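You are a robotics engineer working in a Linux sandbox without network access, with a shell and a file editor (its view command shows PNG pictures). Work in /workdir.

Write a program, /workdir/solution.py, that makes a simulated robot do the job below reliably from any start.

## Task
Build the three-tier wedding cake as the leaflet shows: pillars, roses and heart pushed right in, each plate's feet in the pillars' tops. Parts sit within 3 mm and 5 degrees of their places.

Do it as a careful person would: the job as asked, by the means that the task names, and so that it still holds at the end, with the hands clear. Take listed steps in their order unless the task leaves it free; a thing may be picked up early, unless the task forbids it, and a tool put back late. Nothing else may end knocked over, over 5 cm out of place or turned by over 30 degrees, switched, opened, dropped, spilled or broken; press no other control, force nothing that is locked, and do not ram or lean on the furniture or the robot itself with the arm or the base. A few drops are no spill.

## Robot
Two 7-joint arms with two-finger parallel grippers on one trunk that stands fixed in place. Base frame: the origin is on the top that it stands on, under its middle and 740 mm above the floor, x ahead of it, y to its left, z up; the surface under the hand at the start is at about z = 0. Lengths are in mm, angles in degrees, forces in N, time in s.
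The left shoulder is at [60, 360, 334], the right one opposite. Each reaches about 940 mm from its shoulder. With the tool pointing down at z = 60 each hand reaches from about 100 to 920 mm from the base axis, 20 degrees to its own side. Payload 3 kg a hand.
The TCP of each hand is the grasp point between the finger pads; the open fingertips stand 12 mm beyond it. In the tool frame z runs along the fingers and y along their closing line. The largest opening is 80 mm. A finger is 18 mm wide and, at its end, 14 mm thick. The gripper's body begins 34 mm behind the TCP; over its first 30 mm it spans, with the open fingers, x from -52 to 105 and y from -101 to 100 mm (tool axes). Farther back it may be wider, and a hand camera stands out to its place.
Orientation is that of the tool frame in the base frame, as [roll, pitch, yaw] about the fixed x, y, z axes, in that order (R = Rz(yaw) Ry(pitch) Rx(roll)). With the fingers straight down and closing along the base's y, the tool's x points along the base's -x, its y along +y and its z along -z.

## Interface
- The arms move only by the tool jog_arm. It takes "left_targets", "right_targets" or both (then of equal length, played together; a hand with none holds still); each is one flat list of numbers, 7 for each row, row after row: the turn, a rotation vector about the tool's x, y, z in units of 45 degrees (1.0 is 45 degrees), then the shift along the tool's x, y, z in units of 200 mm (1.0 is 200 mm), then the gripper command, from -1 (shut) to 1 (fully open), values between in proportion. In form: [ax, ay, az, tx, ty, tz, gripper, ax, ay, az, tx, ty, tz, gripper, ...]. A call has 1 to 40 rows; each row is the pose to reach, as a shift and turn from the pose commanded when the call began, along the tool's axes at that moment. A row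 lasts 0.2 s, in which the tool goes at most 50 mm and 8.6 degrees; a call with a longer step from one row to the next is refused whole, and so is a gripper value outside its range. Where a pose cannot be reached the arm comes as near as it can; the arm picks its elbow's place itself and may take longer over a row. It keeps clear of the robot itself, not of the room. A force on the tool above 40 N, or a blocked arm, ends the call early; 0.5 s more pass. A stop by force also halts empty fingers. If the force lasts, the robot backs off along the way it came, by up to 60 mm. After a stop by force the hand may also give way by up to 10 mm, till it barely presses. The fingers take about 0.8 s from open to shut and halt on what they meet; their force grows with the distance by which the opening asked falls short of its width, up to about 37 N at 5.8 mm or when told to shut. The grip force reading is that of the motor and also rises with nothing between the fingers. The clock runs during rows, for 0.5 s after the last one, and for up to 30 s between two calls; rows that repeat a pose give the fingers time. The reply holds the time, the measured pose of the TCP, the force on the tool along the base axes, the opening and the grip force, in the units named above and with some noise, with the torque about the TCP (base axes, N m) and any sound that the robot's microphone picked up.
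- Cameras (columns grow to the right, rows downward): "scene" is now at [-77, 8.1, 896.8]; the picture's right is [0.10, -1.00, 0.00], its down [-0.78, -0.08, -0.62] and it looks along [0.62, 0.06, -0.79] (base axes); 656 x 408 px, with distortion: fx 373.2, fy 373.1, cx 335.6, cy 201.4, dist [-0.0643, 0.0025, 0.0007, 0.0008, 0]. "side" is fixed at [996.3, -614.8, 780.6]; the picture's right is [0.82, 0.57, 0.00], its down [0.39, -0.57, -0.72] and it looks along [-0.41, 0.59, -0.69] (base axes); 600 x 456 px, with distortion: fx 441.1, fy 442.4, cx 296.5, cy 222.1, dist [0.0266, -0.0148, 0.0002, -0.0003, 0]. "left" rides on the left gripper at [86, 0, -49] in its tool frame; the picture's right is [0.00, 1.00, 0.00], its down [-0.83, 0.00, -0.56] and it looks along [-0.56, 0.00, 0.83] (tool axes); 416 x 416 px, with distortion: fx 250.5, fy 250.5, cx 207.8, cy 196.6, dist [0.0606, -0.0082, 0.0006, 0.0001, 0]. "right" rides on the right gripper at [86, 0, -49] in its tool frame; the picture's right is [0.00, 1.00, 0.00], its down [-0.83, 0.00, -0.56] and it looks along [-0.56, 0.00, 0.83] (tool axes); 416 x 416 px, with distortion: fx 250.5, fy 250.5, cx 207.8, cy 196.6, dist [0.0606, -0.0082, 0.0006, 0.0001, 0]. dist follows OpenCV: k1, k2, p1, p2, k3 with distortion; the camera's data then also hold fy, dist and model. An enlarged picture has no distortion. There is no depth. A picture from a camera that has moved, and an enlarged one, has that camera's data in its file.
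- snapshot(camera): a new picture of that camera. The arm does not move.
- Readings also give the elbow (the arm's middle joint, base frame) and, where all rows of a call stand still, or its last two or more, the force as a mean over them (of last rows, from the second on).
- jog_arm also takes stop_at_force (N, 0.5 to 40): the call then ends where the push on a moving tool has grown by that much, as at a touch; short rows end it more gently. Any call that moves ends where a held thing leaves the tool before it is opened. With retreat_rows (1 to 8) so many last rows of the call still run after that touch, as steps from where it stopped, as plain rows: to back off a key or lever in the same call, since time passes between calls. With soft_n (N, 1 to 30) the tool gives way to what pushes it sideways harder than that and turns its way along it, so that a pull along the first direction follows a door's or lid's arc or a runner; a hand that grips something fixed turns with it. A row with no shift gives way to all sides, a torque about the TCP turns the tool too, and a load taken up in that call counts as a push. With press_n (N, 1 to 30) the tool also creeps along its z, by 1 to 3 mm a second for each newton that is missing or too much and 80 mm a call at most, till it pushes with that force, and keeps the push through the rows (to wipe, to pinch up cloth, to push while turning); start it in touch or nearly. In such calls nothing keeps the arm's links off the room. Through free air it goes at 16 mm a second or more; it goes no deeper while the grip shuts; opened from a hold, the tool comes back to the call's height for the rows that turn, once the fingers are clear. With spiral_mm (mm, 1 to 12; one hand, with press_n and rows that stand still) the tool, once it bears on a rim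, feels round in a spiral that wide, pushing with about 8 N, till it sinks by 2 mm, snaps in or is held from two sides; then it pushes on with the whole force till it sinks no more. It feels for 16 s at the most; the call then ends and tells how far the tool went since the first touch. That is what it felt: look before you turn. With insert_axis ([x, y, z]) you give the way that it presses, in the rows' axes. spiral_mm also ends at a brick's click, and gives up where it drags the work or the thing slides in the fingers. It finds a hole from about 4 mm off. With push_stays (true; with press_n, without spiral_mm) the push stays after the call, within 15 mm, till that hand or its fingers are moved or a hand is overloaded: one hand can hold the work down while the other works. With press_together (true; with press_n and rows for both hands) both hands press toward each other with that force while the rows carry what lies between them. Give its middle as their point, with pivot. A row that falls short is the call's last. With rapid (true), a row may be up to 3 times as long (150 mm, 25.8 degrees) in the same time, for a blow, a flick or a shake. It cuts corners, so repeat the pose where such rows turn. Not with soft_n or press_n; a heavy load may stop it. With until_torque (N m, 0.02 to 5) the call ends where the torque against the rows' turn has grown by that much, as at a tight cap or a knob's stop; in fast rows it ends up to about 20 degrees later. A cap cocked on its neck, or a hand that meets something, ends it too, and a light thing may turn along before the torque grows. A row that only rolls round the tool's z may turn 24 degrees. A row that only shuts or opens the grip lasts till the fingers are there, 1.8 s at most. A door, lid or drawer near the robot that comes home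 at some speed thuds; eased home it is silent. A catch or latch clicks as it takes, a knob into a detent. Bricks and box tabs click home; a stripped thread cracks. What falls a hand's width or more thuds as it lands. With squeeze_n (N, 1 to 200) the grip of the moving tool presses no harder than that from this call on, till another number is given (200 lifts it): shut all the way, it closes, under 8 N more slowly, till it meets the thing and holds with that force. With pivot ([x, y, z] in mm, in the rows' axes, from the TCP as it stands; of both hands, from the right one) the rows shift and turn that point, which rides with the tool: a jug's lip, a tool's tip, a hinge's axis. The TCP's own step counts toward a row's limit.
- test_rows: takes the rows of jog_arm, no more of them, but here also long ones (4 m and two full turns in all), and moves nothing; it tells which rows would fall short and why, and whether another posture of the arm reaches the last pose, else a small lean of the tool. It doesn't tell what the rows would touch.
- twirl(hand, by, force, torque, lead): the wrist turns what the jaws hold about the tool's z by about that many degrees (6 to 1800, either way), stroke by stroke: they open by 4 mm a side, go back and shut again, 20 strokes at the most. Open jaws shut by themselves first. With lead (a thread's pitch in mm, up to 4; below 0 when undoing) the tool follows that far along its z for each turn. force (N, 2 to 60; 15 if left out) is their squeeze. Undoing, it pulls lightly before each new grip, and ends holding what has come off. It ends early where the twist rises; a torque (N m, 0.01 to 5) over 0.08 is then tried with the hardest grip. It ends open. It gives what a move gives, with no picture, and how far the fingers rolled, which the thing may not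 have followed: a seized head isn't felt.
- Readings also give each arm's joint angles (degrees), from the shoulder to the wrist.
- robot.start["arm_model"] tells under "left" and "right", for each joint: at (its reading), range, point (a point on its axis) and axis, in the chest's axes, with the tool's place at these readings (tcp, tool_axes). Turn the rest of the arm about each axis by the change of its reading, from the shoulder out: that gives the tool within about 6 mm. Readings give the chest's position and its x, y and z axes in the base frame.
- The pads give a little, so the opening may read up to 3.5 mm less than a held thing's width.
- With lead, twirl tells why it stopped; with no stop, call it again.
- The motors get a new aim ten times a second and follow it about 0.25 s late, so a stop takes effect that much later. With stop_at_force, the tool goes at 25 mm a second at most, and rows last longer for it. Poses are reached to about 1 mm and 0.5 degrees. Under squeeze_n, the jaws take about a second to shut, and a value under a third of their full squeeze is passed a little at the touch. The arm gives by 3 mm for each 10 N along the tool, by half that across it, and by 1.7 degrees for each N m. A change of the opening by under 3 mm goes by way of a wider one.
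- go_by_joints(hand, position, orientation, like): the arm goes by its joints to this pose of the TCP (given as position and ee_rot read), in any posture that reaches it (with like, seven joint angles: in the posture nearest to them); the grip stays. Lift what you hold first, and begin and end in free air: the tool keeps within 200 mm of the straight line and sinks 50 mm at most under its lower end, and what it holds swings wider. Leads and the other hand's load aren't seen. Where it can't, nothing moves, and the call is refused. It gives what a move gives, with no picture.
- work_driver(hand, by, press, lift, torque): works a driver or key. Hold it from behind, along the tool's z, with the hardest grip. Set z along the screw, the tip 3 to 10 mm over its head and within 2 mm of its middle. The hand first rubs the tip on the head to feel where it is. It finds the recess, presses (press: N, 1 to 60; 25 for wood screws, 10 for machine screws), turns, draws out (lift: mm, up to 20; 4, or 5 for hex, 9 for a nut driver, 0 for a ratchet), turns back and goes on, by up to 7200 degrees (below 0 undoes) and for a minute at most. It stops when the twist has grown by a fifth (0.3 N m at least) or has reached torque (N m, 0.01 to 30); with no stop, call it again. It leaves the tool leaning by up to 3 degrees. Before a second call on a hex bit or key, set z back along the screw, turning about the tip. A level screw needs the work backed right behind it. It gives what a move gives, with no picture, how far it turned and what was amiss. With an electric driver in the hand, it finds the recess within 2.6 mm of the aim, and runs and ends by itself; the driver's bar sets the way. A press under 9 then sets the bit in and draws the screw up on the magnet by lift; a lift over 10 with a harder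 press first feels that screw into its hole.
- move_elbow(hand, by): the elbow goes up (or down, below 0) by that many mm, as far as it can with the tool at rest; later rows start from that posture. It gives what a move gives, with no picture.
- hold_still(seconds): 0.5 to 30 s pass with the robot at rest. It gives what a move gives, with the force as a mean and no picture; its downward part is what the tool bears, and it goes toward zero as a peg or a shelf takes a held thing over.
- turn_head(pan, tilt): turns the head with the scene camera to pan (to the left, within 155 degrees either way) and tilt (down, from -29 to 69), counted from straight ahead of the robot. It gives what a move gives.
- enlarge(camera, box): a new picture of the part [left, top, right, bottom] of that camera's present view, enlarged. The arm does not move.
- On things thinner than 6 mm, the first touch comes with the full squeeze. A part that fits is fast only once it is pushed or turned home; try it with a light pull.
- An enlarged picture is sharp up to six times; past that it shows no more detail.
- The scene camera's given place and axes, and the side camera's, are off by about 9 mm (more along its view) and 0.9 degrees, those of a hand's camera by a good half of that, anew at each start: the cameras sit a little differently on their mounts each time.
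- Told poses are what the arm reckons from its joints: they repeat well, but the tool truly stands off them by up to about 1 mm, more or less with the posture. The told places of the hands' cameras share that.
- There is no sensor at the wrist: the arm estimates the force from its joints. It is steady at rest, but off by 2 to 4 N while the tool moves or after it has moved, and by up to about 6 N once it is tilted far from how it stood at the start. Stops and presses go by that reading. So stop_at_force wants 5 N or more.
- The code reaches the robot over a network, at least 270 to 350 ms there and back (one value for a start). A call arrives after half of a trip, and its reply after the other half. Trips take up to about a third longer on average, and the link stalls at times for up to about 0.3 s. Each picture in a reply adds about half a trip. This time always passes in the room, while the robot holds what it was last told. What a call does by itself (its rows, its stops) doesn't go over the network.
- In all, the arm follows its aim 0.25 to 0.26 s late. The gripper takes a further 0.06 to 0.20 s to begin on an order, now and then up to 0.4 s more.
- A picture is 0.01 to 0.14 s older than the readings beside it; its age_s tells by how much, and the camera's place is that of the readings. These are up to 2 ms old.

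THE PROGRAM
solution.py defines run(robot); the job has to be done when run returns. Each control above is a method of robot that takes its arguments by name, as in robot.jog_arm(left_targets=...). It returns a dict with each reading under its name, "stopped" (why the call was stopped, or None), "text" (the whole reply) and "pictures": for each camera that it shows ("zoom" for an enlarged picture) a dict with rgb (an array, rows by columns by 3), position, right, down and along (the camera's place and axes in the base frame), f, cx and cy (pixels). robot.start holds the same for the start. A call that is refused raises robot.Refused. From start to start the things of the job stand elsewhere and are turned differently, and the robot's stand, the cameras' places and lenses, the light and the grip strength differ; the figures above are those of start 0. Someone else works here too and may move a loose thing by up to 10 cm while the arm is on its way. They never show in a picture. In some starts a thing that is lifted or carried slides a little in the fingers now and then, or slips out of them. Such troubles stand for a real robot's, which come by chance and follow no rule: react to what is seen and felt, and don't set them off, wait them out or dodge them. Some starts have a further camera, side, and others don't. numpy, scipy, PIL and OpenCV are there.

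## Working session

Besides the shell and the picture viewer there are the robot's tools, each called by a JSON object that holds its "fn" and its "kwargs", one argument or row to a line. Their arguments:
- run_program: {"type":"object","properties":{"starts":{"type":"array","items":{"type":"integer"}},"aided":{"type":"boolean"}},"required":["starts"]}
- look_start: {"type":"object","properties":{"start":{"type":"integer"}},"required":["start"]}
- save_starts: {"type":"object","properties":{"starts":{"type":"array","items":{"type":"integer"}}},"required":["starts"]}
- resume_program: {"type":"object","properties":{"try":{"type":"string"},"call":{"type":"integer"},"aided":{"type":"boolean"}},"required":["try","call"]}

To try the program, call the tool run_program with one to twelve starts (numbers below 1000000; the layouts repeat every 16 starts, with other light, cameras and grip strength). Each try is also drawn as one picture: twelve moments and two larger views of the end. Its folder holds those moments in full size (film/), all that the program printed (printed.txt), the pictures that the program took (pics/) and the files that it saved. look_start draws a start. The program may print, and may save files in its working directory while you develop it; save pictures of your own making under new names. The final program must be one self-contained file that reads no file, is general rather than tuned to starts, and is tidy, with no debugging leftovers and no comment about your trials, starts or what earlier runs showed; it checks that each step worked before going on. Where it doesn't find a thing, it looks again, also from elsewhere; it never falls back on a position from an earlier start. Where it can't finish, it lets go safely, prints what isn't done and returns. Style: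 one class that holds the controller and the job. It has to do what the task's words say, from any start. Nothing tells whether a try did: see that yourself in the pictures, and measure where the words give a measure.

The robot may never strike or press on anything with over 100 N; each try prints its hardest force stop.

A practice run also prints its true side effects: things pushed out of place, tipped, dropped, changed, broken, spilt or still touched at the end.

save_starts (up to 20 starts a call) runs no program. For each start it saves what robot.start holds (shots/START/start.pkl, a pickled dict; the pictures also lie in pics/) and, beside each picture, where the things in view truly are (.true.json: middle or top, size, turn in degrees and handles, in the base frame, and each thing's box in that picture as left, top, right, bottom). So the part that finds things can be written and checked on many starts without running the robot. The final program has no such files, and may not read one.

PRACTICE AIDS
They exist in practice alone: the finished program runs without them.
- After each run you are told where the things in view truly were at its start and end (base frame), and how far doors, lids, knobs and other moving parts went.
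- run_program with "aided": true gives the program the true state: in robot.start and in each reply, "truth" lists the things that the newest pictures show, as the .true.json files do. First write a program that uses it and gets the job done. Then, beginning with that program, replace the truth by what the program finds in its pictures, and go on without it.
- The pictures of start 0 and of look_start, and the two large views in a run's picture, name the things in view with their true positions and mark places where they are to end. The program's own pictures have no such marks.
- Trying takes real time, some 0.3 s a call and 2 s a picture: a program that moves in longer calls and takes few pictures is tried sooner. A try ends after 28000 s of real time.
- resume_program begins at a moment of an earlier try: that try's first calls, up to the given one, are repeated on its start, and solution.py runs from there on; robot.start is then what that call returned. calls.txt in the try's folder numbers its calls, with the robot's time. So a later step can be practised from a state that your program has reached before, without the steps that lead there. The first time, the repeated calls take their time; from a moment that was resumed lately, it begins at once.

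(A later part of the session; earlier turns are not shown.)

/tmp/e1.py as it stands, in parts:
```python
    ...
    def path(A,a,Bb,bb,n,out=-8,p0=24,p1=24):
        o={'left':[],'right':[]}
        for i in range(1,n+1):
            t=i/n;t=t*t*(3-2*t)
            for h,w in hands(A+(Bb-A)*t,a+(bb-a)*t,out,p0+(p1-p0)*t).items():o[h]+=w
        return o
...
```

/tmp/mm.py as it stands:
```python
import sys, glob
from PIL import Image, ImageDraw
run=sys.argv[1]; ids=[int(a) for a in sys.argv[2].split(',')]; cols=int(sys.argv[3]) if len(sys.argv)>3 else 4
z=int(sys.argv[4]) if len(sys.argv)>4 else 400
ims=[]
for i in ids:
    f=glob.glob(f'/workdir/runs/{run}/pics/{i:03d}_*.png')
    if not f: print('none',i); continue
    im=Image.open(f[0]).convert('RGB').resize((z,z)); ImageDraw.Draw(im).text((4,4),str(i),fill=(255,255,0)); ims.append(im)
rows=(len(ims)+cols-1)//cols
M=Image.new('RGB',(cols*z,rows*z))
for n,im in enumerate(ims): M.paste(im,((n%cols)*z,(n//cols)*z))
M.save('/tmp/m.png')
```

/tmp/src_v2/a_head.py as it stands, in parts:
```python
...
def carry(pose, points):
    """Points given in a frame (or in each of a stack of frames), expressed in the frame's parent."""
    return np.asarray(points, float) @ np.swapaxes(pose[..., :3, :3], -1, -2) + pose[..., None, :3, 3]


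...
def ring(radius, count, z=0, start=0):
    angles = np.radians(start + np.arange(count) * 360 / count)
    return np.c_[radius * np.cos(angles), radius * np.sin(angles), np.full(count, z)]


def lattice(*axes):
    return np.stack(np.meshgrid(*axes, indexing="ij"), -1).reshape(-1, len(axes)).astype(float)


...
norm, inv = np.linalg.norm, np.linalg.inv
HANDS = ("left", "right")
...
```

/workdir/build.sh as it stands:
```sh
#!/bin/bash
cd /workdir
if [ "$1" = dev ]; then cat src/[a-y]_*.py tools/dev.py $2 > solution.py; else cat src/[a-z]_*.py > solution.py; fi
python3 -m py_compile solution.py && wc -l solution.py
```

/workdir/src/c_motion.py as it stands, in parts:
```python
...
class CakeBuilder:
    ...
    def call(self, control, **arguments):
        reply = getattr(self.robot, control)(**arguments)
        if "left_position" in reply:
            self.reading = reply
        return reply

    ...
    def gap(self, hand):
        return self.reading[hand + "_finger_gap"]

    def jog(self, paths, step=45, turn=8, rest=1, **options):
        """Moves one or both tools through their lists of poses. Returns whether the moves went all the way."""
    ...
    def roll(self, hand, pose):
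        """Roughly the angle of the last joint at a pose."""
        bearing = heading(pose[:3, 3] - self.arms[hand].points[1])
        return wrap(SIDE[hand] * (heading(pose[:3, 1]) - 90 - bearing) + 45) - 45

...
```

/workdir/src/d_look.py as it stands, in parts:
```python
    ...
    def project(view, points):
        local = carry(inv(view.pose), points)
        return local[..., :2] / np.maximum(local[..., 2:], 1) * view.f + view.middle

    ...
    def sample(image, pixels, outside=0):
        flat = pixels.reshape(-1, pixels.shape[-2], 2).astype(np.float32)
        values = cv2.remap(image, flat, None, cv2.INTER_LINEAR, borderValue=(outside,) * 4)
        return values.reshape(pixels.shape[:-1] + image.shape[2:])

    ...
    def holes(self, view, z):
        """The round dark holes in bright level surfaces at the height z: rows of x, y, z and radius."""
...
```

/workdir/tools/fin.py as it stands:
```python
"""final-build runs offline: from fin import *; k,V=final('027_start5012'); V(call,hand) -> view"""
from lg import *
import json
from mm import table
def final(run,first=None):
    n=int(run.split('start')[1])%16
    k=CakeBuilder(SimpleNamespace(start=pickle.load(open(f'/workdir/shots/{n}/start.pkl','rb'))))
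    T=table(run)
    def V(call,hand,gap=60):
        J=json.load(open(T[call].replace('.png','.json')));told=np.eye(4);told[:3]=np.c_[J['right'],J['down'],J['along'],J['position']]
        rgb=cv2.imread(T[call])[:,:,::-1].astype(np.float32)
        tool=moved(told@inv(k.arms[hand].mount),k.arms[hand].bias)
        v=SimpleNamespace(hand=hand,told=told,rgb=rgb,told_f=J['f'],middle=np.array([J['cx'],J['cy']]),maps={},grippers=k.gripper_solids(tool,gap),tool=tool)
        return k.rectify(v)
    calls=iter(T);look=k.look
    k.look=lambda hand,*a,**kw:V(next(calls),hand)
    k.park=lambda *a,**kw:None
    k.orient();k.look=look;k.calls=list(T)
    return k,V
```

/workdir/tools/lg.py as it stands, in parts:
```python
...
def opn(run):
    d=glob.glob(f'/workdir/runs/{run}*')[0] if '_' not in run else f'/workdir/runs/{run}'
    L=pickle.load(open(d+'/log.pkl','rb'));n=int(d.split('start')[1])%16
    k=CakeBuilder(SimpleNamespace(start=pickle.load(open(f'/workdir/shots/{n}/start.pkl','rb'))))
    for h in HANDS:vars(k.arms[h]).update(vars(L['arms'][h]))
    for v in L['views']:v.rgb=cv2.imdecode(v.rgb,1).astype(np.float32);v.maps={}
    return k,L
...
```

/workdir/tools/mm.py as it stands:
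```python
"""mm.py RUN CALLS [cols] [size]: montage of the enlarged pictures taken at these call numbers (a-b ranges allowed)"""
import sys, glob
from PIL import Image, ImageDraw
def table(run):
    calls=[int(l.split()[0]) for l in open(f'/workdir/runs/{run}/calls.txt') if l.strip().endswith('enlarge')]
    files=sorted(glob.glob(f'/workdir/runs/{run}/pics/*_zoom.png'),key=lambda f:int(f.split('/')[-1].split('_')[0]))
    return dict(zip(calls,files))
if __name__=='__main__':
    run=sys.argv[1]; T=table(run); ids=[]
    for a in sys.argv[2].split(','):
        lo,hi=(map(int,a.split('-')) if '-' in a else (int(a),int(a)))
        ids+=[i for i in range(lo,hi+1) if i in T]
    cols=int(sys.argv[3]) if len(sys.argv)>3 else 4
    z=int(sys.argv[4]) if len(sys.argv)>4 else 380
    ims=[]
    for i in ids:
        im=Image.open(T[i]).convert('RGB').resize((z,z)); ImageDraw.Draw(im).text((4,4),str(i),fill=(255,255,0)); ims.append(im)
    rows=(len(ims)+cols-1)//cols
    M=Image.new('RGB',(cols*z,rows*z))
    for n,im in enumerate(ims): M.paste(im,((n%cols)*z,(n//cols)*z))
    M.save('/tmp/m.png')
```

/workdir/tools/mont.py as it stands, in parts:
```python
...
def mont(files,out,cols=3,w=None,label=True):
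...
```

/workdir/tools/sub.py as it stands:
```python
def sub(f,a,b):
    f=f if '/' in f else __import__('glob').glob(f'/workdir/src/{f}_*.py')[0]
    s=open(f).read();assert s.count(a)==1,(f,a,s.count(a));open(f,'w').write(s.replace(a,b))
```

{"fn": "resume_program", "kwargs": {
  "try": "039_start9031",
  "call": 312,
  "aided": true
}}

```text
start 9031: the program ran to its end; ended at 856 s after 122 calls; force stops 0; side effects: none; picture: runs/041_start9031/film.png
truly, at the start (base frame, mm): middle cake tier middle [485.0, 344.0, 62.0], turned 117.0 degrees; top cake tier middle [562.0, -177.0, 57.0], turned 74.0 degrees; heart topper middle [717.0, 446.0, 60.0], turned 109.0 degrees; tall white pillar middle [730.0, -338.0, 56.0], turned 104.0 degrees; short gold pillar middle [788.0, -323.0, 53.0], turned 104.0 degrees; sugar rose middle [779.0, 264.0, 47.0], turned 109.0 degrees; tall white pillar middle [715.0, -277.0, 56.0], turned 104.0 degrees; short gold pillar middle [773.0, -262.0, 53.0], turned 104.0 degrees; sugar rose middle [758.0, 325.0, 47.0], turned 109.0 degrees; tall white pillar middle [699.0, -216.0, 56.0], turned 104.0 degrees; short gold pillar middle [735.0, -102.0, 37.0], turned -166.0 degrees; sugar rose middle [738.0, 385.0, 47.0], turned 109.0 degrees; bottom cake tier middle [615.0, 50.0, 44.0], turned 90.0 degrees; wedding cake leaflet middle [319.0, -296.0, 133.0], turned 90.0 degrees; flower block middle [748.0, 355.0, 22.0], turned 109.0 degrees; wide wooden riser middle [485.0, 344.0, 18.0], turned 117.0 degrees
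truly, at the end (base frame, mm): middle cake tier middle [615.0, 50.0, 174.0], turned 91.0 degrees; top cake tier middle [563.0, -180.0, 57.0], turned 74.0 degrees; heart topper middle [717.0, 446.0, 60.0], turned 109.0 degrees; tall white pillar middle [639.0, 9.0, 100.0], turned 133.0 degrees; short gold pillar middle [631.0, 23.0, 216.0], turned 136.0 degrees; sugar rose middle [575.0, 119.0, 91.0], turned 93.0 degrees; tall white pillar middle [638.0, 92.0, 100.0], turned 135.0 degrees; short gold pillar middle [630.0, 79.0, 216.0], turned 135.0 degrees; sugar rose middle [694.0, 51.0, 91.0], turned 93.0 degrees; tall white pillar middle [567.0, 50.0, 100.0], turned 133.0 degrees; short gold pillar middle [583.0, 50.0, 216.0], turned -89.0 degrees; sugar rose middle [575.0, -18.0, 91.0], turned 79.0 degrees; narrow wooden riser middle [563.0, -178.0, 18.0], turned 74.0 degrees; pillar block middle [744.0, -269.0, 22.0], turned 104.0 degrees; bottom cake tier middle [615.0, 50.0, 44.0], turned 90.0 degrees; wedding cake leaflet middle [319.0, -296.0, 133.0], turned 90.0 degrees
to 66 72.6/9.3 69.0/3.1 65.3/16.8 66.2/2.2 66.2/2.7 lift 66.2/2.7 66.2/1.9 slide -0.5 0.2 [106.0, 106.0, 56.0]
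to 66 68.0/9.6 66.6/1.1 60.0/13.6 66.4/1.8 66.4/1.6 lift 66.4/2.2 66.4/2.1 slide -0.0 -0.3 [106.0, 106.0, 56.0]
to 68 69.4/6.9 67.8/1.6 67.8/1.6 67.8/1.4 67.8/1.3 lift 67.8/1.3 67.8/1.0 slide 0.3 0.4 [106.0, 106.0, 56.0]
to 68 70.2/8.5 68.5/1.9 68.3/1.1 68.3/1.3 68.3/1.3 lift 68.3/1.2 68.3/1.2 slide -0.0 -0.2 [106.0, 106.0, 56.0]
to 64 71.0/8.3 66.2/2.4 66.2/2.3 66.1/2.3 66.1/2.0 lift 66.1/1.8 66.1/2.2 slide 0.9 0.1 [106.0, 106.0, 56.0]
to 64 67.2/2.7 64.6/3.2 64.6/2.5 64.6/2.5 64.6/2.9 lift 64.6/2.5 64.6/3.1 slide 0.5 0.7 [106.0, 106.0, 56.0]
to 67 69.4/10.9 67.0/1.6 67.0/1.6 67.0/1.7 67.0/1.5 lift 67.0/2.0 67.0/1.4 slide -0.7 -1.3 [106.0, 106.0, 56.0]
to 65 69.6/10.7 67.4/1.4 67.4/1.4 67.4/1.0 67.4/1.8 lift 67.4/1.3 67.4/1.7 slide -0.0 -0.4 [106.0, 106.0, 56.0]
```

```bash
cd /workdir && cat > /tmp/e.py <<'E'
from sub import sub
sub('c','''        """Opens or shuts the fingers and returns the opening that they reach."""
        self.arms[hand].gap = gap
        self.jog({hand: [self.arms[hand].aim]}, rest=0 if gap else 3, squeeze_n=force)
        return self.gap(hand)
''','''        """Opens or shuts the fingers; shut ones are given time until their opening is steady."""
        self.arms[hand].gap = gap
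        self.jog({hand: [self.arms[hand].aim]}, rest=0 if gap else 3, squeeze_n=force)
        for _ in range(0 if gap else 6):
            before = self.gap(hand)
            self.call("hold_still", seconds=0.5)
            if abs(self.gap(hand) - before) < 0.4:
                break
''')
E
PYTHONPATH=$PYTHONPATH:tools python3 /tmp/e.py; grep -n "self.grip(" src/*.py; cat > /tmp/d2.py <<'E'
from lg import *
ims=[]
for r in '039_start9065','028_start409':
  k,L=opn(r)
  vs=[v for v in L['views'] if 'locate' in v.stack and any('middle' in t['name'] for t in v.truth or [])]
  vs=[v for v in vs if v.call<280]
  print([(v.n,v.hand) for v in vs])
  for v in vs[:2]+vs[-2:]:
    t=[t for t in v.truth if 'middle' in t['name']][0];c=np.array(t['centre'])+[0,0,33-2]
    P=lattice(np.arange(-80,80,0.4),np.arange(-80,80,0.4),[0]).reshape(400,400,3)+c
    im=k.sample(v.rgb,k.project(v,P)).astype(np.uint8)[:,:,::-1].copy()
    cv2.circle(im,(200,200),int(64/0.4),(0,255,0),1);ims.append(im)
    h=k.holes(v,c[2]+2);h=h[norm(h[:,:2]-c[:2],axis=1)<50];print(r,v.n,t['centre'],norm(h[:,:2]-np.roll(h[:,:2],1,0),axis=1))
mont(ims,'/tmp/m.png',4)
E
PYTHONPATH=$PYTHONPATH:tools python3 /tmp/d2.py
```

```text
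src/g_pegs.py:40:            self.grip(hand, 0, sort.squeeze)
src/g_pegs.py:54:        self.grip(hand, opening)
[(80, 'right'), (81, 'left'), (86, 'right'), (87, 'left'), (96, 'right'), (97, 'left')]
039_start9065 80 [456.0, 402.0, 62.0] [55.4  55.37 55.44]
039_start9065 81 [456.0, 402.0, 62.0] [55.35 55.35 55.4 ]
039_start9065 96 [615.0, 150.0, 174.0] [55.42 55.4  55.38]
039_start9065 97 [615.0, 150.0, 174.0] [55.43 55.47 55.44]
[(83, 'right'), (84, 'left')]
028_start409 83 [456.0, 402.0, 62.0] [55.44 55.45 55.43]
028_start409 84 [456.0, 402.0, 62.0] [55.35 55.46 55.39]
028_start409 83 [456.0, 402.0, 62.0] [55.44 55.45 55.43]
028_start409 84 [456.0, 402.0, 62.0] [55.35 55.46 55.39]
```

View /tmp/m.png

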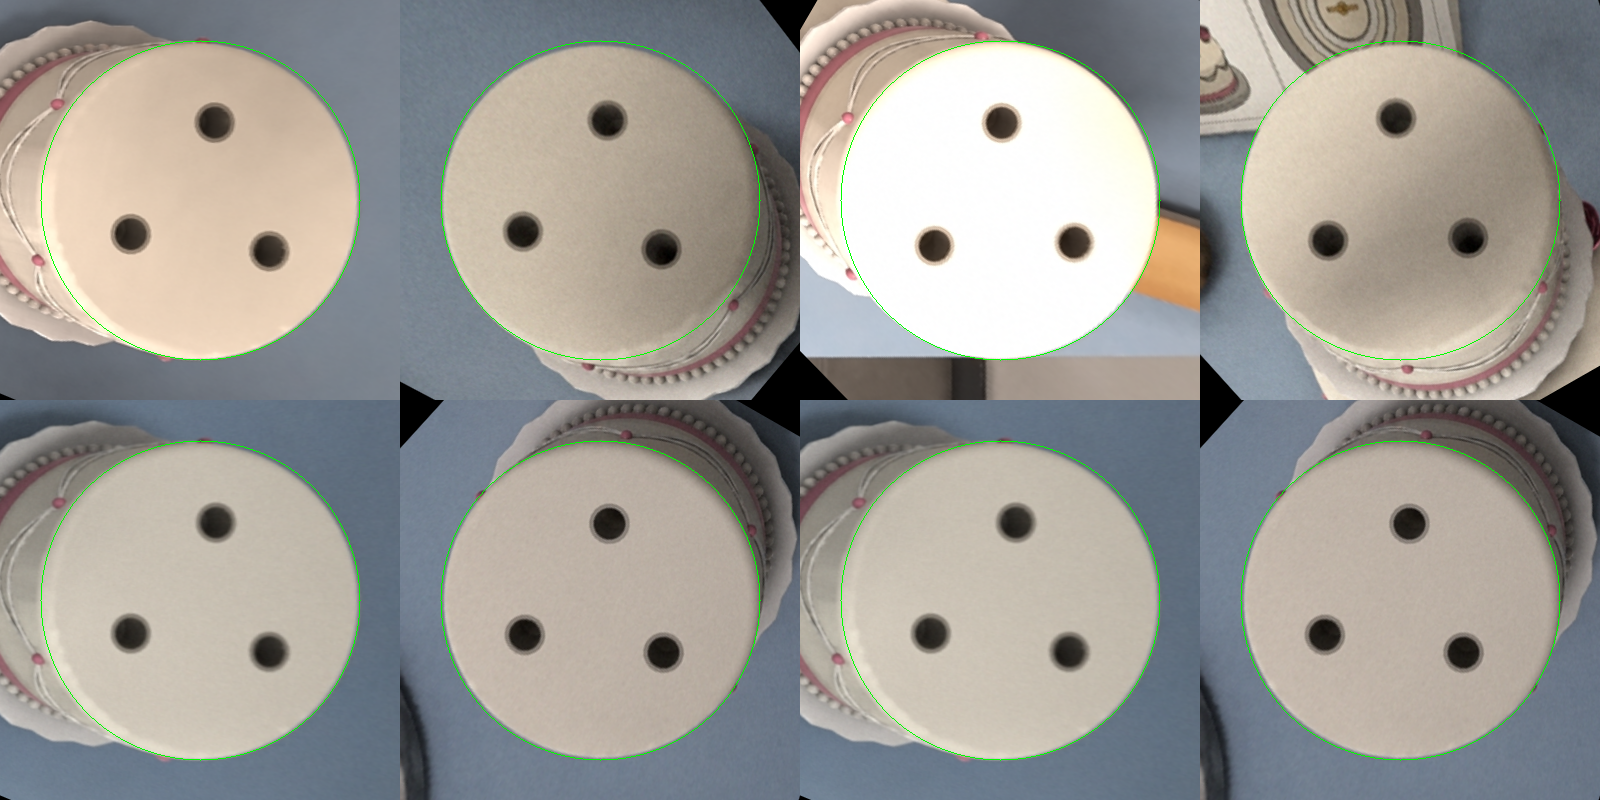

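```bash
cd /workdir && cat > /tmp/d3.py <<'E'
from lg import *
import collections
for r in '9065','9009','9060','9038','9031','9057':
  k,L=opn('039_start'+r)
  b=[p for n,p,_ in L['things'] if n=='bottom tier'][0]
  s=r
  for h in HANDS:
    vs=[v for v in L['views'] if 'calibrate' in v.stack and v.hand==h]
    ic=np.concatenate([k.sample(v.rgb,k.project(v,carry(b,np.r_[ring(25,24),ring(65,24)]))) for v in vs]).max(1)
    s+=' %s ok%.2f p10 %.0f icing %s'%(h[0],(ic<=245).mean(),np.percentile(ic,10),np.exp(k.arms[h].icing).round())
  print(s)
  D=collections.defaultdict(list)
  for f in L['fits']:
    if f['who'] in('gauge','check_part','refit','locate') or f['who']=='take_stock' and L['views'][f['views'][0]].told_f>260:D[f['who'][:5],f['sort'][:5]].append(f['q'])
  print('   ',' '.join('%s/%s %.2f'%(*a,min(q)) for a,q in sorted(D.items())))
  print('   scans',sum('tour' in v.stack for v in L['views']),[n for n,_,_ in L['things'] if 'block' in n or 'leaf' in n])
E
PYTHONPATH=$PYTHONPATH:tools python3 /tmp/d3.py; grep -h "feet" runs/039_*/trace.txt | grep -v SETB | awk '{printf "%s ", $NF} NR%2==0{printf "| "}'
```

```text
9065 l ok1.00 p10 155 icing [180. 168. 152.] r ok0.18 p10 213 icing [213. 191. 171.]
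    gauge/heart 0.59 gauge/rose 0.56 gauge/short 0.50 gauge/tall  0.24 gauge/top t 0.33 locat/middl 0.48 locat/top t 0.62 refit/heart 0.67 refit/middl 0.51 refit/rose 0.56 refit/short 0.64 refit/tall  0.79 refit/top t 0.82 take_/flowe 0.65 take_/heart 0.60 take_/leafl 0.39 take_/middl 0.20 take_/pilla 0.89 take_/rose 0.62 take_/short 0.60 take_/tall  0.62 take_/top t 0.71
   scans 5 ['pillar block', 'flower block', 'leaflet']
9009 l ok1.00 p10 148 icing [162. 148. 133.] r ok0.90 p10 192 icing [208. 185. 160.]
    gauge/heart 0.68 gauge/rose 0.56 gauge/short 0.49 gauge/tall  0.29 gauge/top t 0.27 locat/middl 0.59 locat/top t 0.66 refit/heart 0.65 refit/middl 0.57 refit/rose 0.53 refit/short 0.68 refit/tall  0.76 refit/top t 0.86 take_/flowe 0.71 take_/heart 0.77 take_/middl 0.76 take_/pilla 0.81 take_/rose 0.59 take_/short 0.69 take_/tall  0.83 take_/top t 0.70
   scans 4 ['pillar block', 'flower block', 'leaflet']
9060 l ok0.57 p10 163 icing [191. 182. 162.] r ok0.52 p10 181 icing [212. 206. 188.]
    gauge/heart 0.74 gauge/rose 0.59 gauge/short 0.51 gauge/tall  0.24 gauge/top t 0.29 locat/middl 0.60 locat/top t 0.66 refit/heart 0.66 refit/middl 0.73 refit/rose 0.51 refit/short 0.56 refit/tall  0.76 refit/top t 0.85 take_/flowe 0.66 take_/heart 0.67 take_/middl 0.80 take_/pilla 0.75 take_/rose 0.63 take_/short 0.67 take_/tall  0.79 take_/top t 0.71
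   scans 4 ['leaflet', 'pillar block', 'flower block']
9038 l ok1.00 p10 124 icing [140. 131. 113.] r ok1.00 p10 134 icing [142. 132. 114.]
    gauge/heart 0.70 gauge/rose 0.62 gauge/short 0.46 gauge/tall  0.25 gauge/top t 0.32 locat/middl 0.57 locat/top t 0.68 refit/heart 0.62 refit/middl 0.72 refit/rose 0.55 refit/short 0.57 refit/tall  0.82 refit/top t 0.85 take_/flowe 0.73 take_/heart 0.72 take_/leafl 0.40 take_/middl 0.77 take_/pilla 0.84 take_/rose 0.59 take_/short 0.50 take_/tall  0.69 take_/top t 0.75
   scans 4 ['pillar block', 'flower block', 'leaflet']
9031 l ok1.00 p10 131 icing [153. 148. 131.] r ok1.00 p10 141 icing [159. 159. 144.]
    gauge/heart 0.55 gauge/rose 0.52 gauge/short 0.54 gauge/tall  0.28 gauge/top t 0.28 locat/middl 0.59 locat/top t 0.68 refit/heart 0.57 refit/middl 0.51 refit/rose 0.57 refit/short 0.63 refit/tall  0.84 refit/top t 0.83 take_/flowe 0.79 take_/heart 0.71 take_/middl 0.80 take_/pilla 0.80 take_/rose 0.63 take_/short 0.46 take_/tall  0.74 take_/top t 0.74
   scans 8 ['flower block', 'pillar block', 'leaflet']
9057 l ok1.00 p10 161 icing [174. 162. 136.] r ok1.00 p10 157 icing [169. 151. 122.]
    gauge/heart 0.72 gauge/rose 0.55 gauge/short 0.56 gauge/tall  0.29 gauge/top t 0.23 locat/middl 0.61 locat/top t 0.63 refit/heart 0.64 refit/middl 0.55 refit/rose 0.53 refit/short 0.61 refit/tall  0.80 refit/top t 0.86 take_/flowe 0.67 take_/heart 0.76 take_/middl 0.76 take_/pilla 0.78 take_/rose 0.61 take_/short 0.70 take_/tall  0.81 take_/top t 0.71
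   scans 4 ['pillar block', 'flower block', 'leaflet']
0.03 0.23 | 0.58 0.03 | 0.36 0.03 | 0.59 0.04 | 0.03 0.35 | 0.37 0.02 | 0.53 0.05 | 0.61 0.09 | 
```

```bash
cd /workdir && cat > /tmp/e.py <<'E'
from sub import sub
sub('d','''        arm.icing = np.log(icing[icing.max(1) <= min(245, np.median(icing.max(1)))] + 4).mean(0)
''','''        unclipped = icing.max(1) <= np.clip(245, *np.percentile(icing.max(1), (5, 50)))
        arm.icing = np.log(icing[unclipped] + 4).mean(0)
''')
E
PYTHONPATH=$PYTHONPATH:tools python3 /tmp/e.py; cat > /tmp/c3.py <<'E'
from fin import *
import off,os
ls=off.least_squares
def spy(f,*a,**kw):
    r=ls(f,*a,**kw);res.append('%.2f n%d |%.0f|'%(np.sqrt(np.mean(r.fun**2)),(len(r.fun)-7)//2,norm(r.x[:3])));return r
off.least_squares=spy
for d in sorted(glob.glob('/workdir/runs/0[23][3479]_*')):
    run=os.path.basename(d)
    if run[:3] not in('027','033','034','039'):continue
    res=[]
    try:k,V=final(run);print(run,res,[np.exp(a.icing).round() for a in k.arms.values()])
    except Exception as e:print(run,res,'EXC',repr(e))
E
PYTHONPATH=$PYTHONPATH:tools python3 /tmp/c3.py
```

```text
027_start1008 ['0.06 n30 |7|', '0.26 n30 |8|'] [array([172., 174., 168.], dtype=float32), array([211., 201., 191.], dtype=float32)]
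027_start2001 ['0.17 n30 |6|', '0.13 n30 |4|'] [array([167., 157., 139.], dtype=float32), array([192., 178., 159.], dtype=float32)]
027_start3010 ['0.16 n30 |2|', '0.12 n30 |5|'] [array([176., 165., 147.], dtype=float32), array([168., 163., 151.], dtype=float32)]
027_start4003 ['0.10 n30 |6|', '0.07 n30 |6|'] [array([178., 171., 155.], dtype=float32), array([192., 182., 163.], dtype=float32)]
027_start5012 ['0.06 n30 |7|', '0.06 n30 |5|'] [array([141., 146., 139.], dtype=float32), array([174., 168., 158.], dtype=float32)]
027_start6005 ['0.11 n30 |13|', '0.16 n30 |5|'] [array([141., 131., 111.], dtype=float32), array([161., 150., 127.], dtype=float32)]
033_start7004 ['0.08 n30 |6|', '0.09 n30 |10|'] [array([150., 144., 124.], dtype=float32), array([159., 157., 138.], dtype=float32)]
033_start7008 ['0.12 n30 |6|', '0.14 n30 |5|'] [array([149., 140., 125.], dtype=float32), array([195., 166., 141.], dtype=float32)]
033_start7010 ['0.08 n30 |5|', '0.17 n30 |8|'] [array([143., 139., 129.], dtype=float32), array([143., 143., 136.], dtype=float32)]
033_start7012 ['0.12 n30 |6|', '0.07 n30 |12|'] [array([158., 149., 136.], dtype=float32), array([183., 170., 147.], dtype=float32)]
033_start7015 ['0.08 n30 |8|', '0.12 n30 |4|'] [array([146., 136., 117.], dtype=float32), array([156., 152., 135.], dtype=float32)]
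033_start7022 ['0.08 n30 |9|', '0.10 n30 |1|'] [array([173., 161., 152.], dtype=float32), array([160., 147., 138.], dtype=float32)]
034_start8001 ['0.07 n30 |18|', '0.06 n29 |17|'] [array([161., 159., 146.], dtype=float32), array([172., 170., 155.], dtype=float32)]
034_start8003 ['0.09 n30 |8|', '0.12 n30 |11|'] [array([211., 195., 165.], dtype=float32), array([200., 188., 162.], dtype=float32)]
034_start8005 ['0.05 n30 |5|', '0.08 n30 |5|'] [array([168., 153., 139.], dtype=float32), array([182., 164., 146.], dtype=float32)]
034_start8008 ['0.10 n30 |6|', '0.07 n30 |4|'] [array([179., 167., 153.], dtype=float32), array([172., 161., 145.], dtype=float32)]
034_start8010 ['0.05 n30 |3|', '0.11 n30 |5|'] [array([179., 168., 142.], dtype=float32), array([208., 176., 143.], dtype=float32)]
034_start8015 ['0.11 n30 |3|', '0.08 n30 |9|'] [array([147., 150., 146.], dtype=float32), array([158., 144., 133.], dtype=float32)]
039_start9009 ['0.10 n30 |9|', '0.10 n30 |4|'] [array([162., 148., 133.], dtype=float32), array([208., 185., 160.], dtype=float32)]
039_start9031 ['0.06 n30 |6|', '0.06 n30 |5|'] [array([153., 148., 131.], dtype=float32), array([159., 159., 144.], dtype=float32)]
039_start9038 ['0.11 n30 |11|', '0.07 n30 |7|'] [array([140., 131., 113.], dtype=float32), array([142., 132., 114.], dtype=float32)]
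039_start9057 ['0.12 n30 |8|', '0.07 n30 |4|'] [array([174., 162., 136.], dtype=float32), array([169., 151., 122.], dtype=float32)]
039_start9060 ['0.05 n30 |5|', '0.06 n30 |8|'] [array([191., 182., 162.], dtype=float32), array([212., 206., 188.], dtype=float32)]
039_start9065 ['0.11 n30 |7|', '0.06 n30 |4|'] [array([180., 168., 152.], dtype=float32), array([213., 191., 171.], dtype=float32)]
```

```bash
cd /workdir && ./build.sh && awk 'length>120' solution.py; grep -nE "truth|open\(|pickle|aided" solution.py; python3 -m pyflakes solution.py 2>/dev/null; cp solution.py keep/final_v3.py; rm -rf keep/src_v3; cp -r src keep/src_v3
```

```text
1780 solution.py
```

{"fn": "run_program", "kwargs": {
  "starts": [31209,44406,52811,60813,73604,86408]
}}

```text
start 31209: the program ran to its end; ended at 815 s after 380 calls; force stops 0; side effects: none; picture: runs/042_start31209/film.png
truly, at the start (base frame, mm): middle cake tier middle [456.0, 402.0, 62.0], turned 83.0 degrees; top cake tier middle [542.0, -102.0, 57.0], turned 93.0 degrees; heart topper middle [773.0, 517.0, 60.0], turned 73.0 degrees; tall white pillar middle [668.0, -250.0, 56.0], turned 93.0 degrees; short gold pillar middle [728.0, -247.0, 53.0], turned 93.0 degrees; sugar rose middle [717.0, 334.0, 47.0], turned 73.0 degrees; tall white pillar middle [664.0, -187.0, 56.0], turned 93.0 degrees; short gold pillar middle [724.0, -184.0, 53.0], turned 93.0 degrees; sugar rose middle [735.0, 395.0, 47.0], turned 73.0 degrees; tall white pillar middle [661.0, -124.0, 56.0], turned 93.0 degrees; short gold pillar middle [721.0, -121.0, 53.0], turned 93.0 degrees; sugar rose middle [754.0, 456.0, 47.0], turned 73.0 degrees; bottom cake tier middle [615.0, 150.0, 44.0], turned 90.0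 degrees; pillar block middle [694.0, -186.0, 22.0], turned 93.0 degrees; narrow wooden riser middle [542.0, -102.0, 18.0], turned 93.0 degrees; wedding cake leaflet middle [353.0, -82.0, 133.0], turned 96.0 degrees
truly, at the end (base frame, mm): middle cake tier middle [614.0, 150.0, 174.0], turned 89.0 degrees; top cake tier middle [614.0, 149.0, 273.0], turned 89.0 degrees; heart topper middle [614.0, 149.0, 317.0], turned 89.0 degrees; tall white pillar middle [639.0, 191.0, 100.0], turned 124.0 degrees; short gold pillar middle [631.0, 177.0, 216.0], turned 121.0 degrees; sugar rose middle [694.0, 150.0, 91.0], turned 73.0 degrees; tall white pillar middle [639.0, 108.0, 100.0], turned 124.0 degrees; short gold pillar middle [583.0, 150.0, 216.0], turned 77.0 degrees; sugar rose middle [575.0, 81.0, 91.0], turned 33.0 degrees; tall white pillar middle [567.0, 151.0, 100.0], turned 108.0 degrees; short gold pillar middle [629.0, 122.0, 216.0], turned 106.0 degrees; sugar rose middle [575.0, 218.0, 91.0], turned 58.0 degrees; wide wooden riser middle [456.0, 402.0, 18.0], turned 83.0 degrees
Setback: the middle tier did not come up between the hands
The cake is built.

start 44406: the program ran to its end; ended at 734 s after 358 calls; force stops 0; side effects: none; picture: runs/042_start44406/film.png
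truly, at the start (base frame, mm): middle cake tier middle [533.0, 310.0, 62.0], turned 106.0 degrees; top cake tier middle [535.0, -223.0, 57.0], turned 86.0 degrees; heart topper middle [748.0, 473.0, 60.0], turned 94.0 degrees; tall white pillar middle [694.0, -311.0, 56.0], turned 105.0 degrees; short gold pillar middle [752.0, -295.0, 53.0], turned 105.0 degrees; sugar rose middle [763.0, 282.0, 47.0], turned 94.0 degrees; tall white pillar middle [678.0, -250.0, 56.0], turned 105.0 degrees; short gold pillar middle [736.0, -234.0, 53.0], turned 105.0 degrees; sugar rose middle [758.0, 346.0, 47.0], turned 94.0 degrees; tall white pillar middle [662.0, -189.0, 56.0], turned 105.0 degrees; short gold pillar middle [720.0, -173.0, 53.0], turned 105.0 degrees; sugar rose middle [753.0, 409.0, 47.0], turned 94.0 degrees; bottom cake tier middle [615.0, 50.0, 44.0], turned 90.0 degrees; narrow wooden riser middle [535.0, -223.0, 18.0], turned 86.0 degrees; wide wooden riser middle [533.0, 310.0, 18.0], turned 106.0 degrees; wedding cake leaflet middle [295.0, -197.0, 133.0], turned 99.0 degrees
truly, at the end (base frame, mm): middle cake tier middle [615.0, 50.0, 174.0], turned 91.0 degrees; top cake tier middle [615.0, 50.0, 273.0], turned 91.0 degrees; heart topper middle [615.0, 50.0, 317.0], turned 90.0 degrees; tall white pillar middle [639.0, 9.0, 100.0], turned 134.0 degrees; short gold pillar middle [630.0, 78.0, 216.0], turned 136.0 degrees; sugar rose middle [576.0, 119.0, 91.0], turned 80.0 degrees; tall white pillar middle [639.0, 92.0, 100.0], turned 134.0 degrees; short gold pillar middle [631.0, 23.0, 216.0], turned 125.0 degrees; sugar rose middle [576.0, -18.0, 91.0], turned 48.0 degrees; tall white pillar middle [567.0, 50.0, 100.0], turned 133.0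 degrees; short gold pillar middle [583.0, 49.0, 216.0], turned 92.0 degrees; sugar rose middle [694.0, 50.0, 91.0], turned 79.0 degrees
The cake is built.

start 52811: the program ran to its end; ended at 736 s after 358 calls; force stops 0; side effects: none; picture: runs/042_start52811/film.png
truly, at the start (base frame, mm): middle cake tier middle [516.0, 309.0, 62.0], turned 68.0 degrees; top cake tier middle [560.0, -247.0, 57.0], turned 82.0 degrees; heart topper middle [755.0, 444.0, 60.0], turned 83.0 degrees; tall white pillar middle [662.0, -324.0, 56.0], turned 90.0 degrees; short gold pillar middle [722.0, -324.0, 53.0], turned 90.0 degrees; sugar rose middle [733.0, 254.0, 47.0], turned 83.0 degrees; tall white pillar middle [662.0, -261.0, 56.0], turned 90.0 degrees; short gold pillar middle [722.0, -261.0, 53.0], turned 90.0 degrees; sugar rose middle [740.0, 317.0, 47.0], turned 83.0 degrees; tall white pillar middle [662.0, -198.0, 56.0], turned 90.0 degrees; short gold pillar middle [722.0, -198.0, 53.0], turned 90.0 degrees; sugar rose middle [747.0, 381.0, 47.0], turned 83.0 degrees; bottom cake tier middle [615.0, 50.0, 44.0], turned 90.0 degrees; wide wooden riser middle [516.0, 309.0, 18.0], turned 68.0 degrees; narrow wooden riser middle [560.0, -247.0, 18.0], turned 82.0 degrees; flower block middle [744.0, 349.0, 22.0], turned 83.0 degrees
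truly, at the end (base frame, mm): middle cake tier middle [615.0, 50.0, 174.0], turned 91.0 degrees; top cake tier middle [615.0, 50.0, 273.0], turned 90.0 degrees; heart topper middle [615.0, 50.0, 317.0], turned 90.0 degrees; tall white pillar middle [639.0, 9.0, 100.0], turned 120.0 degrees; short gold pillar middle [630.0, 78.0, 216.0], turned 121.0 degrees; sugar rose middle [694.0, 51.0, 91.0], turned 69.0 degrees; tall white pillar middle [639.0, 92.0, 100.0], turned 120.0 degrees; short gold pillar middle [631.0, 23.0, 216.0], turned 107.0 degrees; sugar rose middle [576.0, 119.0, 91.0], turned 68.0 degrees; tall white pillar middle [567.0, 50.0, 100.0], turned 120.0 degrees; short gold pillar middle [583.0, 49.0, 216.0], turned 91.0 degrees; sugar rose middle [576.0, -18.0, 91.0], turned 54.0 degrees
The cake is built.

start 60813: the program ran to its end; ended at 768 s after 368 calls; force stops 0; side effects: none; picture: runs/042_start60813/film.png
truly, at the start (base frame, mm): middle cake tier middle [458.0, 264.0, 62.0], turned 60.0 degrees; top cake tier middle [575.0, -277.0, 57.0], turned 100.0 degrees; heart topper middle [732.0, 401.0, 60.0], turned 90.0 degrees; tall white pillar middle [699.0, -312.0, 56.0], turned 73.0 degrees; short gold pillar middle [757.0, -330.0, 53.0], turned 73.0 degrees; sugar rose middle [732.0, 209.0, 47.0], turned 90.0 degrees; tall white pillar middle [718.0, -252.0, 56.0], turned 73.0 degrees; short gold pillar middle [775.0, -270.0, 53.0], turned 73.0 degrees; sugar rose middle [732.0, 273.0, 47.0], turned 90.0 degrees; tall white pillar middle [736.0, -192.0, 56.0], turned 73.0 degrees; short gold pillar middle [793.0, -209.0, 53.0], turned 73.0 degrees; sugar rose middle [732.0, 337.0, 47.0], turned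 90.0 degrees; wedding cake leaflet middle [335.0, -253.0, 133.0], turned 100.0 degrees; narrow wooden riser middle [575.0, -277.0, 18.0], turned 100.0 degrees; flower block middle [732.0, 305.0, 22.0], turned 90.0 degrees; bottom cake tier middle [615.0, 0.0, 44.0], turned 90.0 degrees
truly, at the end (base frame, mm): middle cake tier middle [615.0, 0.0, 174.0], turned 89.0 degrees; top cake tier middle [615.0, 0.0, 273.0], turned 89.0 degrees; heart topper middle [615.0, 0.0, 317.0], turned 90.0 degrees; tall white pillar middle [639.0, 41.0, 100.0], turned 104.0 degrees; short gold pillar middle [630.0, -27.0, 216.0], turned 101.0 degrees; sugar rose middle [694.0, 0.0, 91.0], turned 74.0 degrees; tall white pillar middle [639.0, -42.0, 100.0], turned 88.0 degrees; short gold pillar middle [631.0, 27.0, 216.0], turned 102.0 degrees; sugar rose middle [576.0, -68.0, 91.0], turned 60.0 degrees; tall white pillar middle [567.0, 1.0, 100.0], turned 88.0 degrees; short gold pillar middle [583.0, 1.0, 216.0], turned 70.0 degrees; sugar rose middle [576.0, 68.0, 91.0], turned 75.0 degrees; wedding cake leaflet middle [335.0, -253.0, 133.0], turned 100.0 degrees
The cake is built.

start 73604: the program ran to its end; ended at 800 s after 390 calls; force stops 0; side effects: none; picture: runs/042_start73604/film.png
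truly, at the start (base frame, mm): middle cake tier middle [519.0, 349.0, 62.0], turned 124.0 degrees; top cake tier middle [579.0, -197.0, 57.0], turned 90.0 degrees; heart topper middle [701.0, 542.0, 60.0], turned 98.0 degrees; tall white pillar middle [738.0, -289.0, 13.0], turned 91.0 degrees; short gold pillar middle [787.0, -323.0, 37.0], turned 114.0 degrees; sugar rose middle [727.0, 351.0, 47.0], turned 98.0 degrees; tall white pillar middle [727.0, -162.0, 56.0], turned 103.0 degrees; short gold pillar middle [786.0, -149.0, 53.0], turned 103.0 degrees; sugar rose middle [718.0, 415.0, 47.0], turned 98.0 degrees; tall white pillar middle [713.0, -100.0, 56.0], turned 103.0 degrees; short gold pillar middle [772.0, -87.0, 53.0], turned 103.0 degrees; sugar rose middle [710.0, 478.0, 47.0], turned 98.0 degrees; bottom cake tier middle [615.0, 100.0, 44.0], turned 90.0 degrees; wedding cake leaflet middle [362.0, -259.0, 133.0], turned 91.0 degrees; narrow wooden riser middle [579.0, -197.0, 18.0], turned 90.0 degrees; wide wooden riser middle [519.0, 349.0, 18.0], turned 124.0 degrees
truly, at the end (base frame, mm): middle cake tier middle [616.0, 101.0, 174.0], turned 90.0 degrees; top cake tier middle [616.0, 101.0, 273.0], turned 90.0 degrees; heart topper middle [616.0, 101.0, 317.0], turned 90.0 degrees; tall white pillar middle [567.0, 100.0, 100.0], turned 127.0 degrees; short gold pillar middle [584.0, 101.0, 216.0], turned 120.0 degrees; sugar rose middle [576.0, 32.0, 91.0], turned 68.0 degrees; tall white pillar middle [639.0, 59.0, 100.0], turned 118.0 degrees; short gold pillar middle [632.0, 73.0, 216.0], turned 142.0 degrees; sugar rose middle [694.0, 100.0, 91.0], turned 68.0 degrees; tall white pillar middle [639.0, 142.0, 100.0], turned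 119.0 degrees; short gold pillar middle [632.0, 129.0, 216.0], turned 132.0 degrees; sugar rose middle [576.0, 168.0, 91.0], turned 68.0 degrees; wedding cake leaflet middle [362.0, -259.0, 133.0], turned 91.0 degrees
The cake is built.

start 86408: the program ran to its end; ended at 944 s after 436 calls; force stops 0; side effects: none; picture: runs/042_start86408/film.png
truly, at the start (base frame, mm): middle cake tier middle [496.0, 347.0, 62.0], turned 116.0 degrees; top cake tier middle [513.0, -114.0, 57.0], turned 81.0 degrees; heart topper middle [731.0, 495.0, 60.0], turned 87.0 degrees; tall white pillar middle [671.0, -212.0, 56.0], turned 76.0 degrees; short gold pillar middle [736.0, -294.0, 37.0], turned 122.0 degrees; sugar rose middle [722.0, 303.0, 47.0], turned 87.0 degrees; tall white pillar middle [686.0, -151.0, 56.0], turned 76.0 degrees; short gold pillar middle [744.0, -166.0, 53.0], turned 76.0 degrees; sugar rose middle [725.0, 367.0, 47.0], turned 87.0 degrees; tall white pillar middle [702.0, -90.0, 56.0], turned 76.0 degrees; short gold pillar middle [734.0, 23.0, 13.0], turned 161.0 degrees; sugar rose middle [728.0, 431.0, 47.0], turned 87.0 degrees; pillar block middle [715.0, -159.0, 22.0], turned 76.0 degrees; narrow wooden riser middle [513.0, -114.0, 18.0], turned 81.0 degrees; bottom cake tier middle [615.0, 100.0, 44.0], turned 90.0 degrees; wedding cake leaflet middle [287.0, -122.0, 133.0], turned 89.0 degrees
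truly, at the end (base frame, mm): middle cake tier middle [615.0, 101.0, 174.0], turned 90.0 degrees; top cake tier middle [616.0, 101.0, 273.0], turned 90.0 degrees; heart topper middle [616.0, 101.0, 317.0], turned 90.0 degrees; tall white pillar middle [638.0, 142.0, 100.0], turned 107.0 degrees; short gold pillar middle [631.0, 74.0, 216.0], turned 154.0 degrees; sugar rose middle [576.0, 168.0, 91.0], turned 73.0 degrees; tall white pillar middle [639.0, 59.0, 100.0], turned 90.0 degrees; short gold pillar middle [631.0, 129.0, 216.0], turned 92.0 degrees; sugar rose middle [694.0, 100.0, 91.0], turned 61.0 degrees; tall white pillar middle [567.0, 100.0, 100.0], turned 88.0 degrees; short gold pillar middle [584.0, 101.0, 216.0], turned -117.0 degrees; sugar rose middle [576.0, 32.0, 91.0], turned 42.0 degrees
Setback: there is no room to take the short pillar this way
The cake is built.
```

```bash
cd /workdir && cmp solution.py keep/final_v3.py && echo same && wc -l solution.py
```

```text
same
1780 solution.py
```

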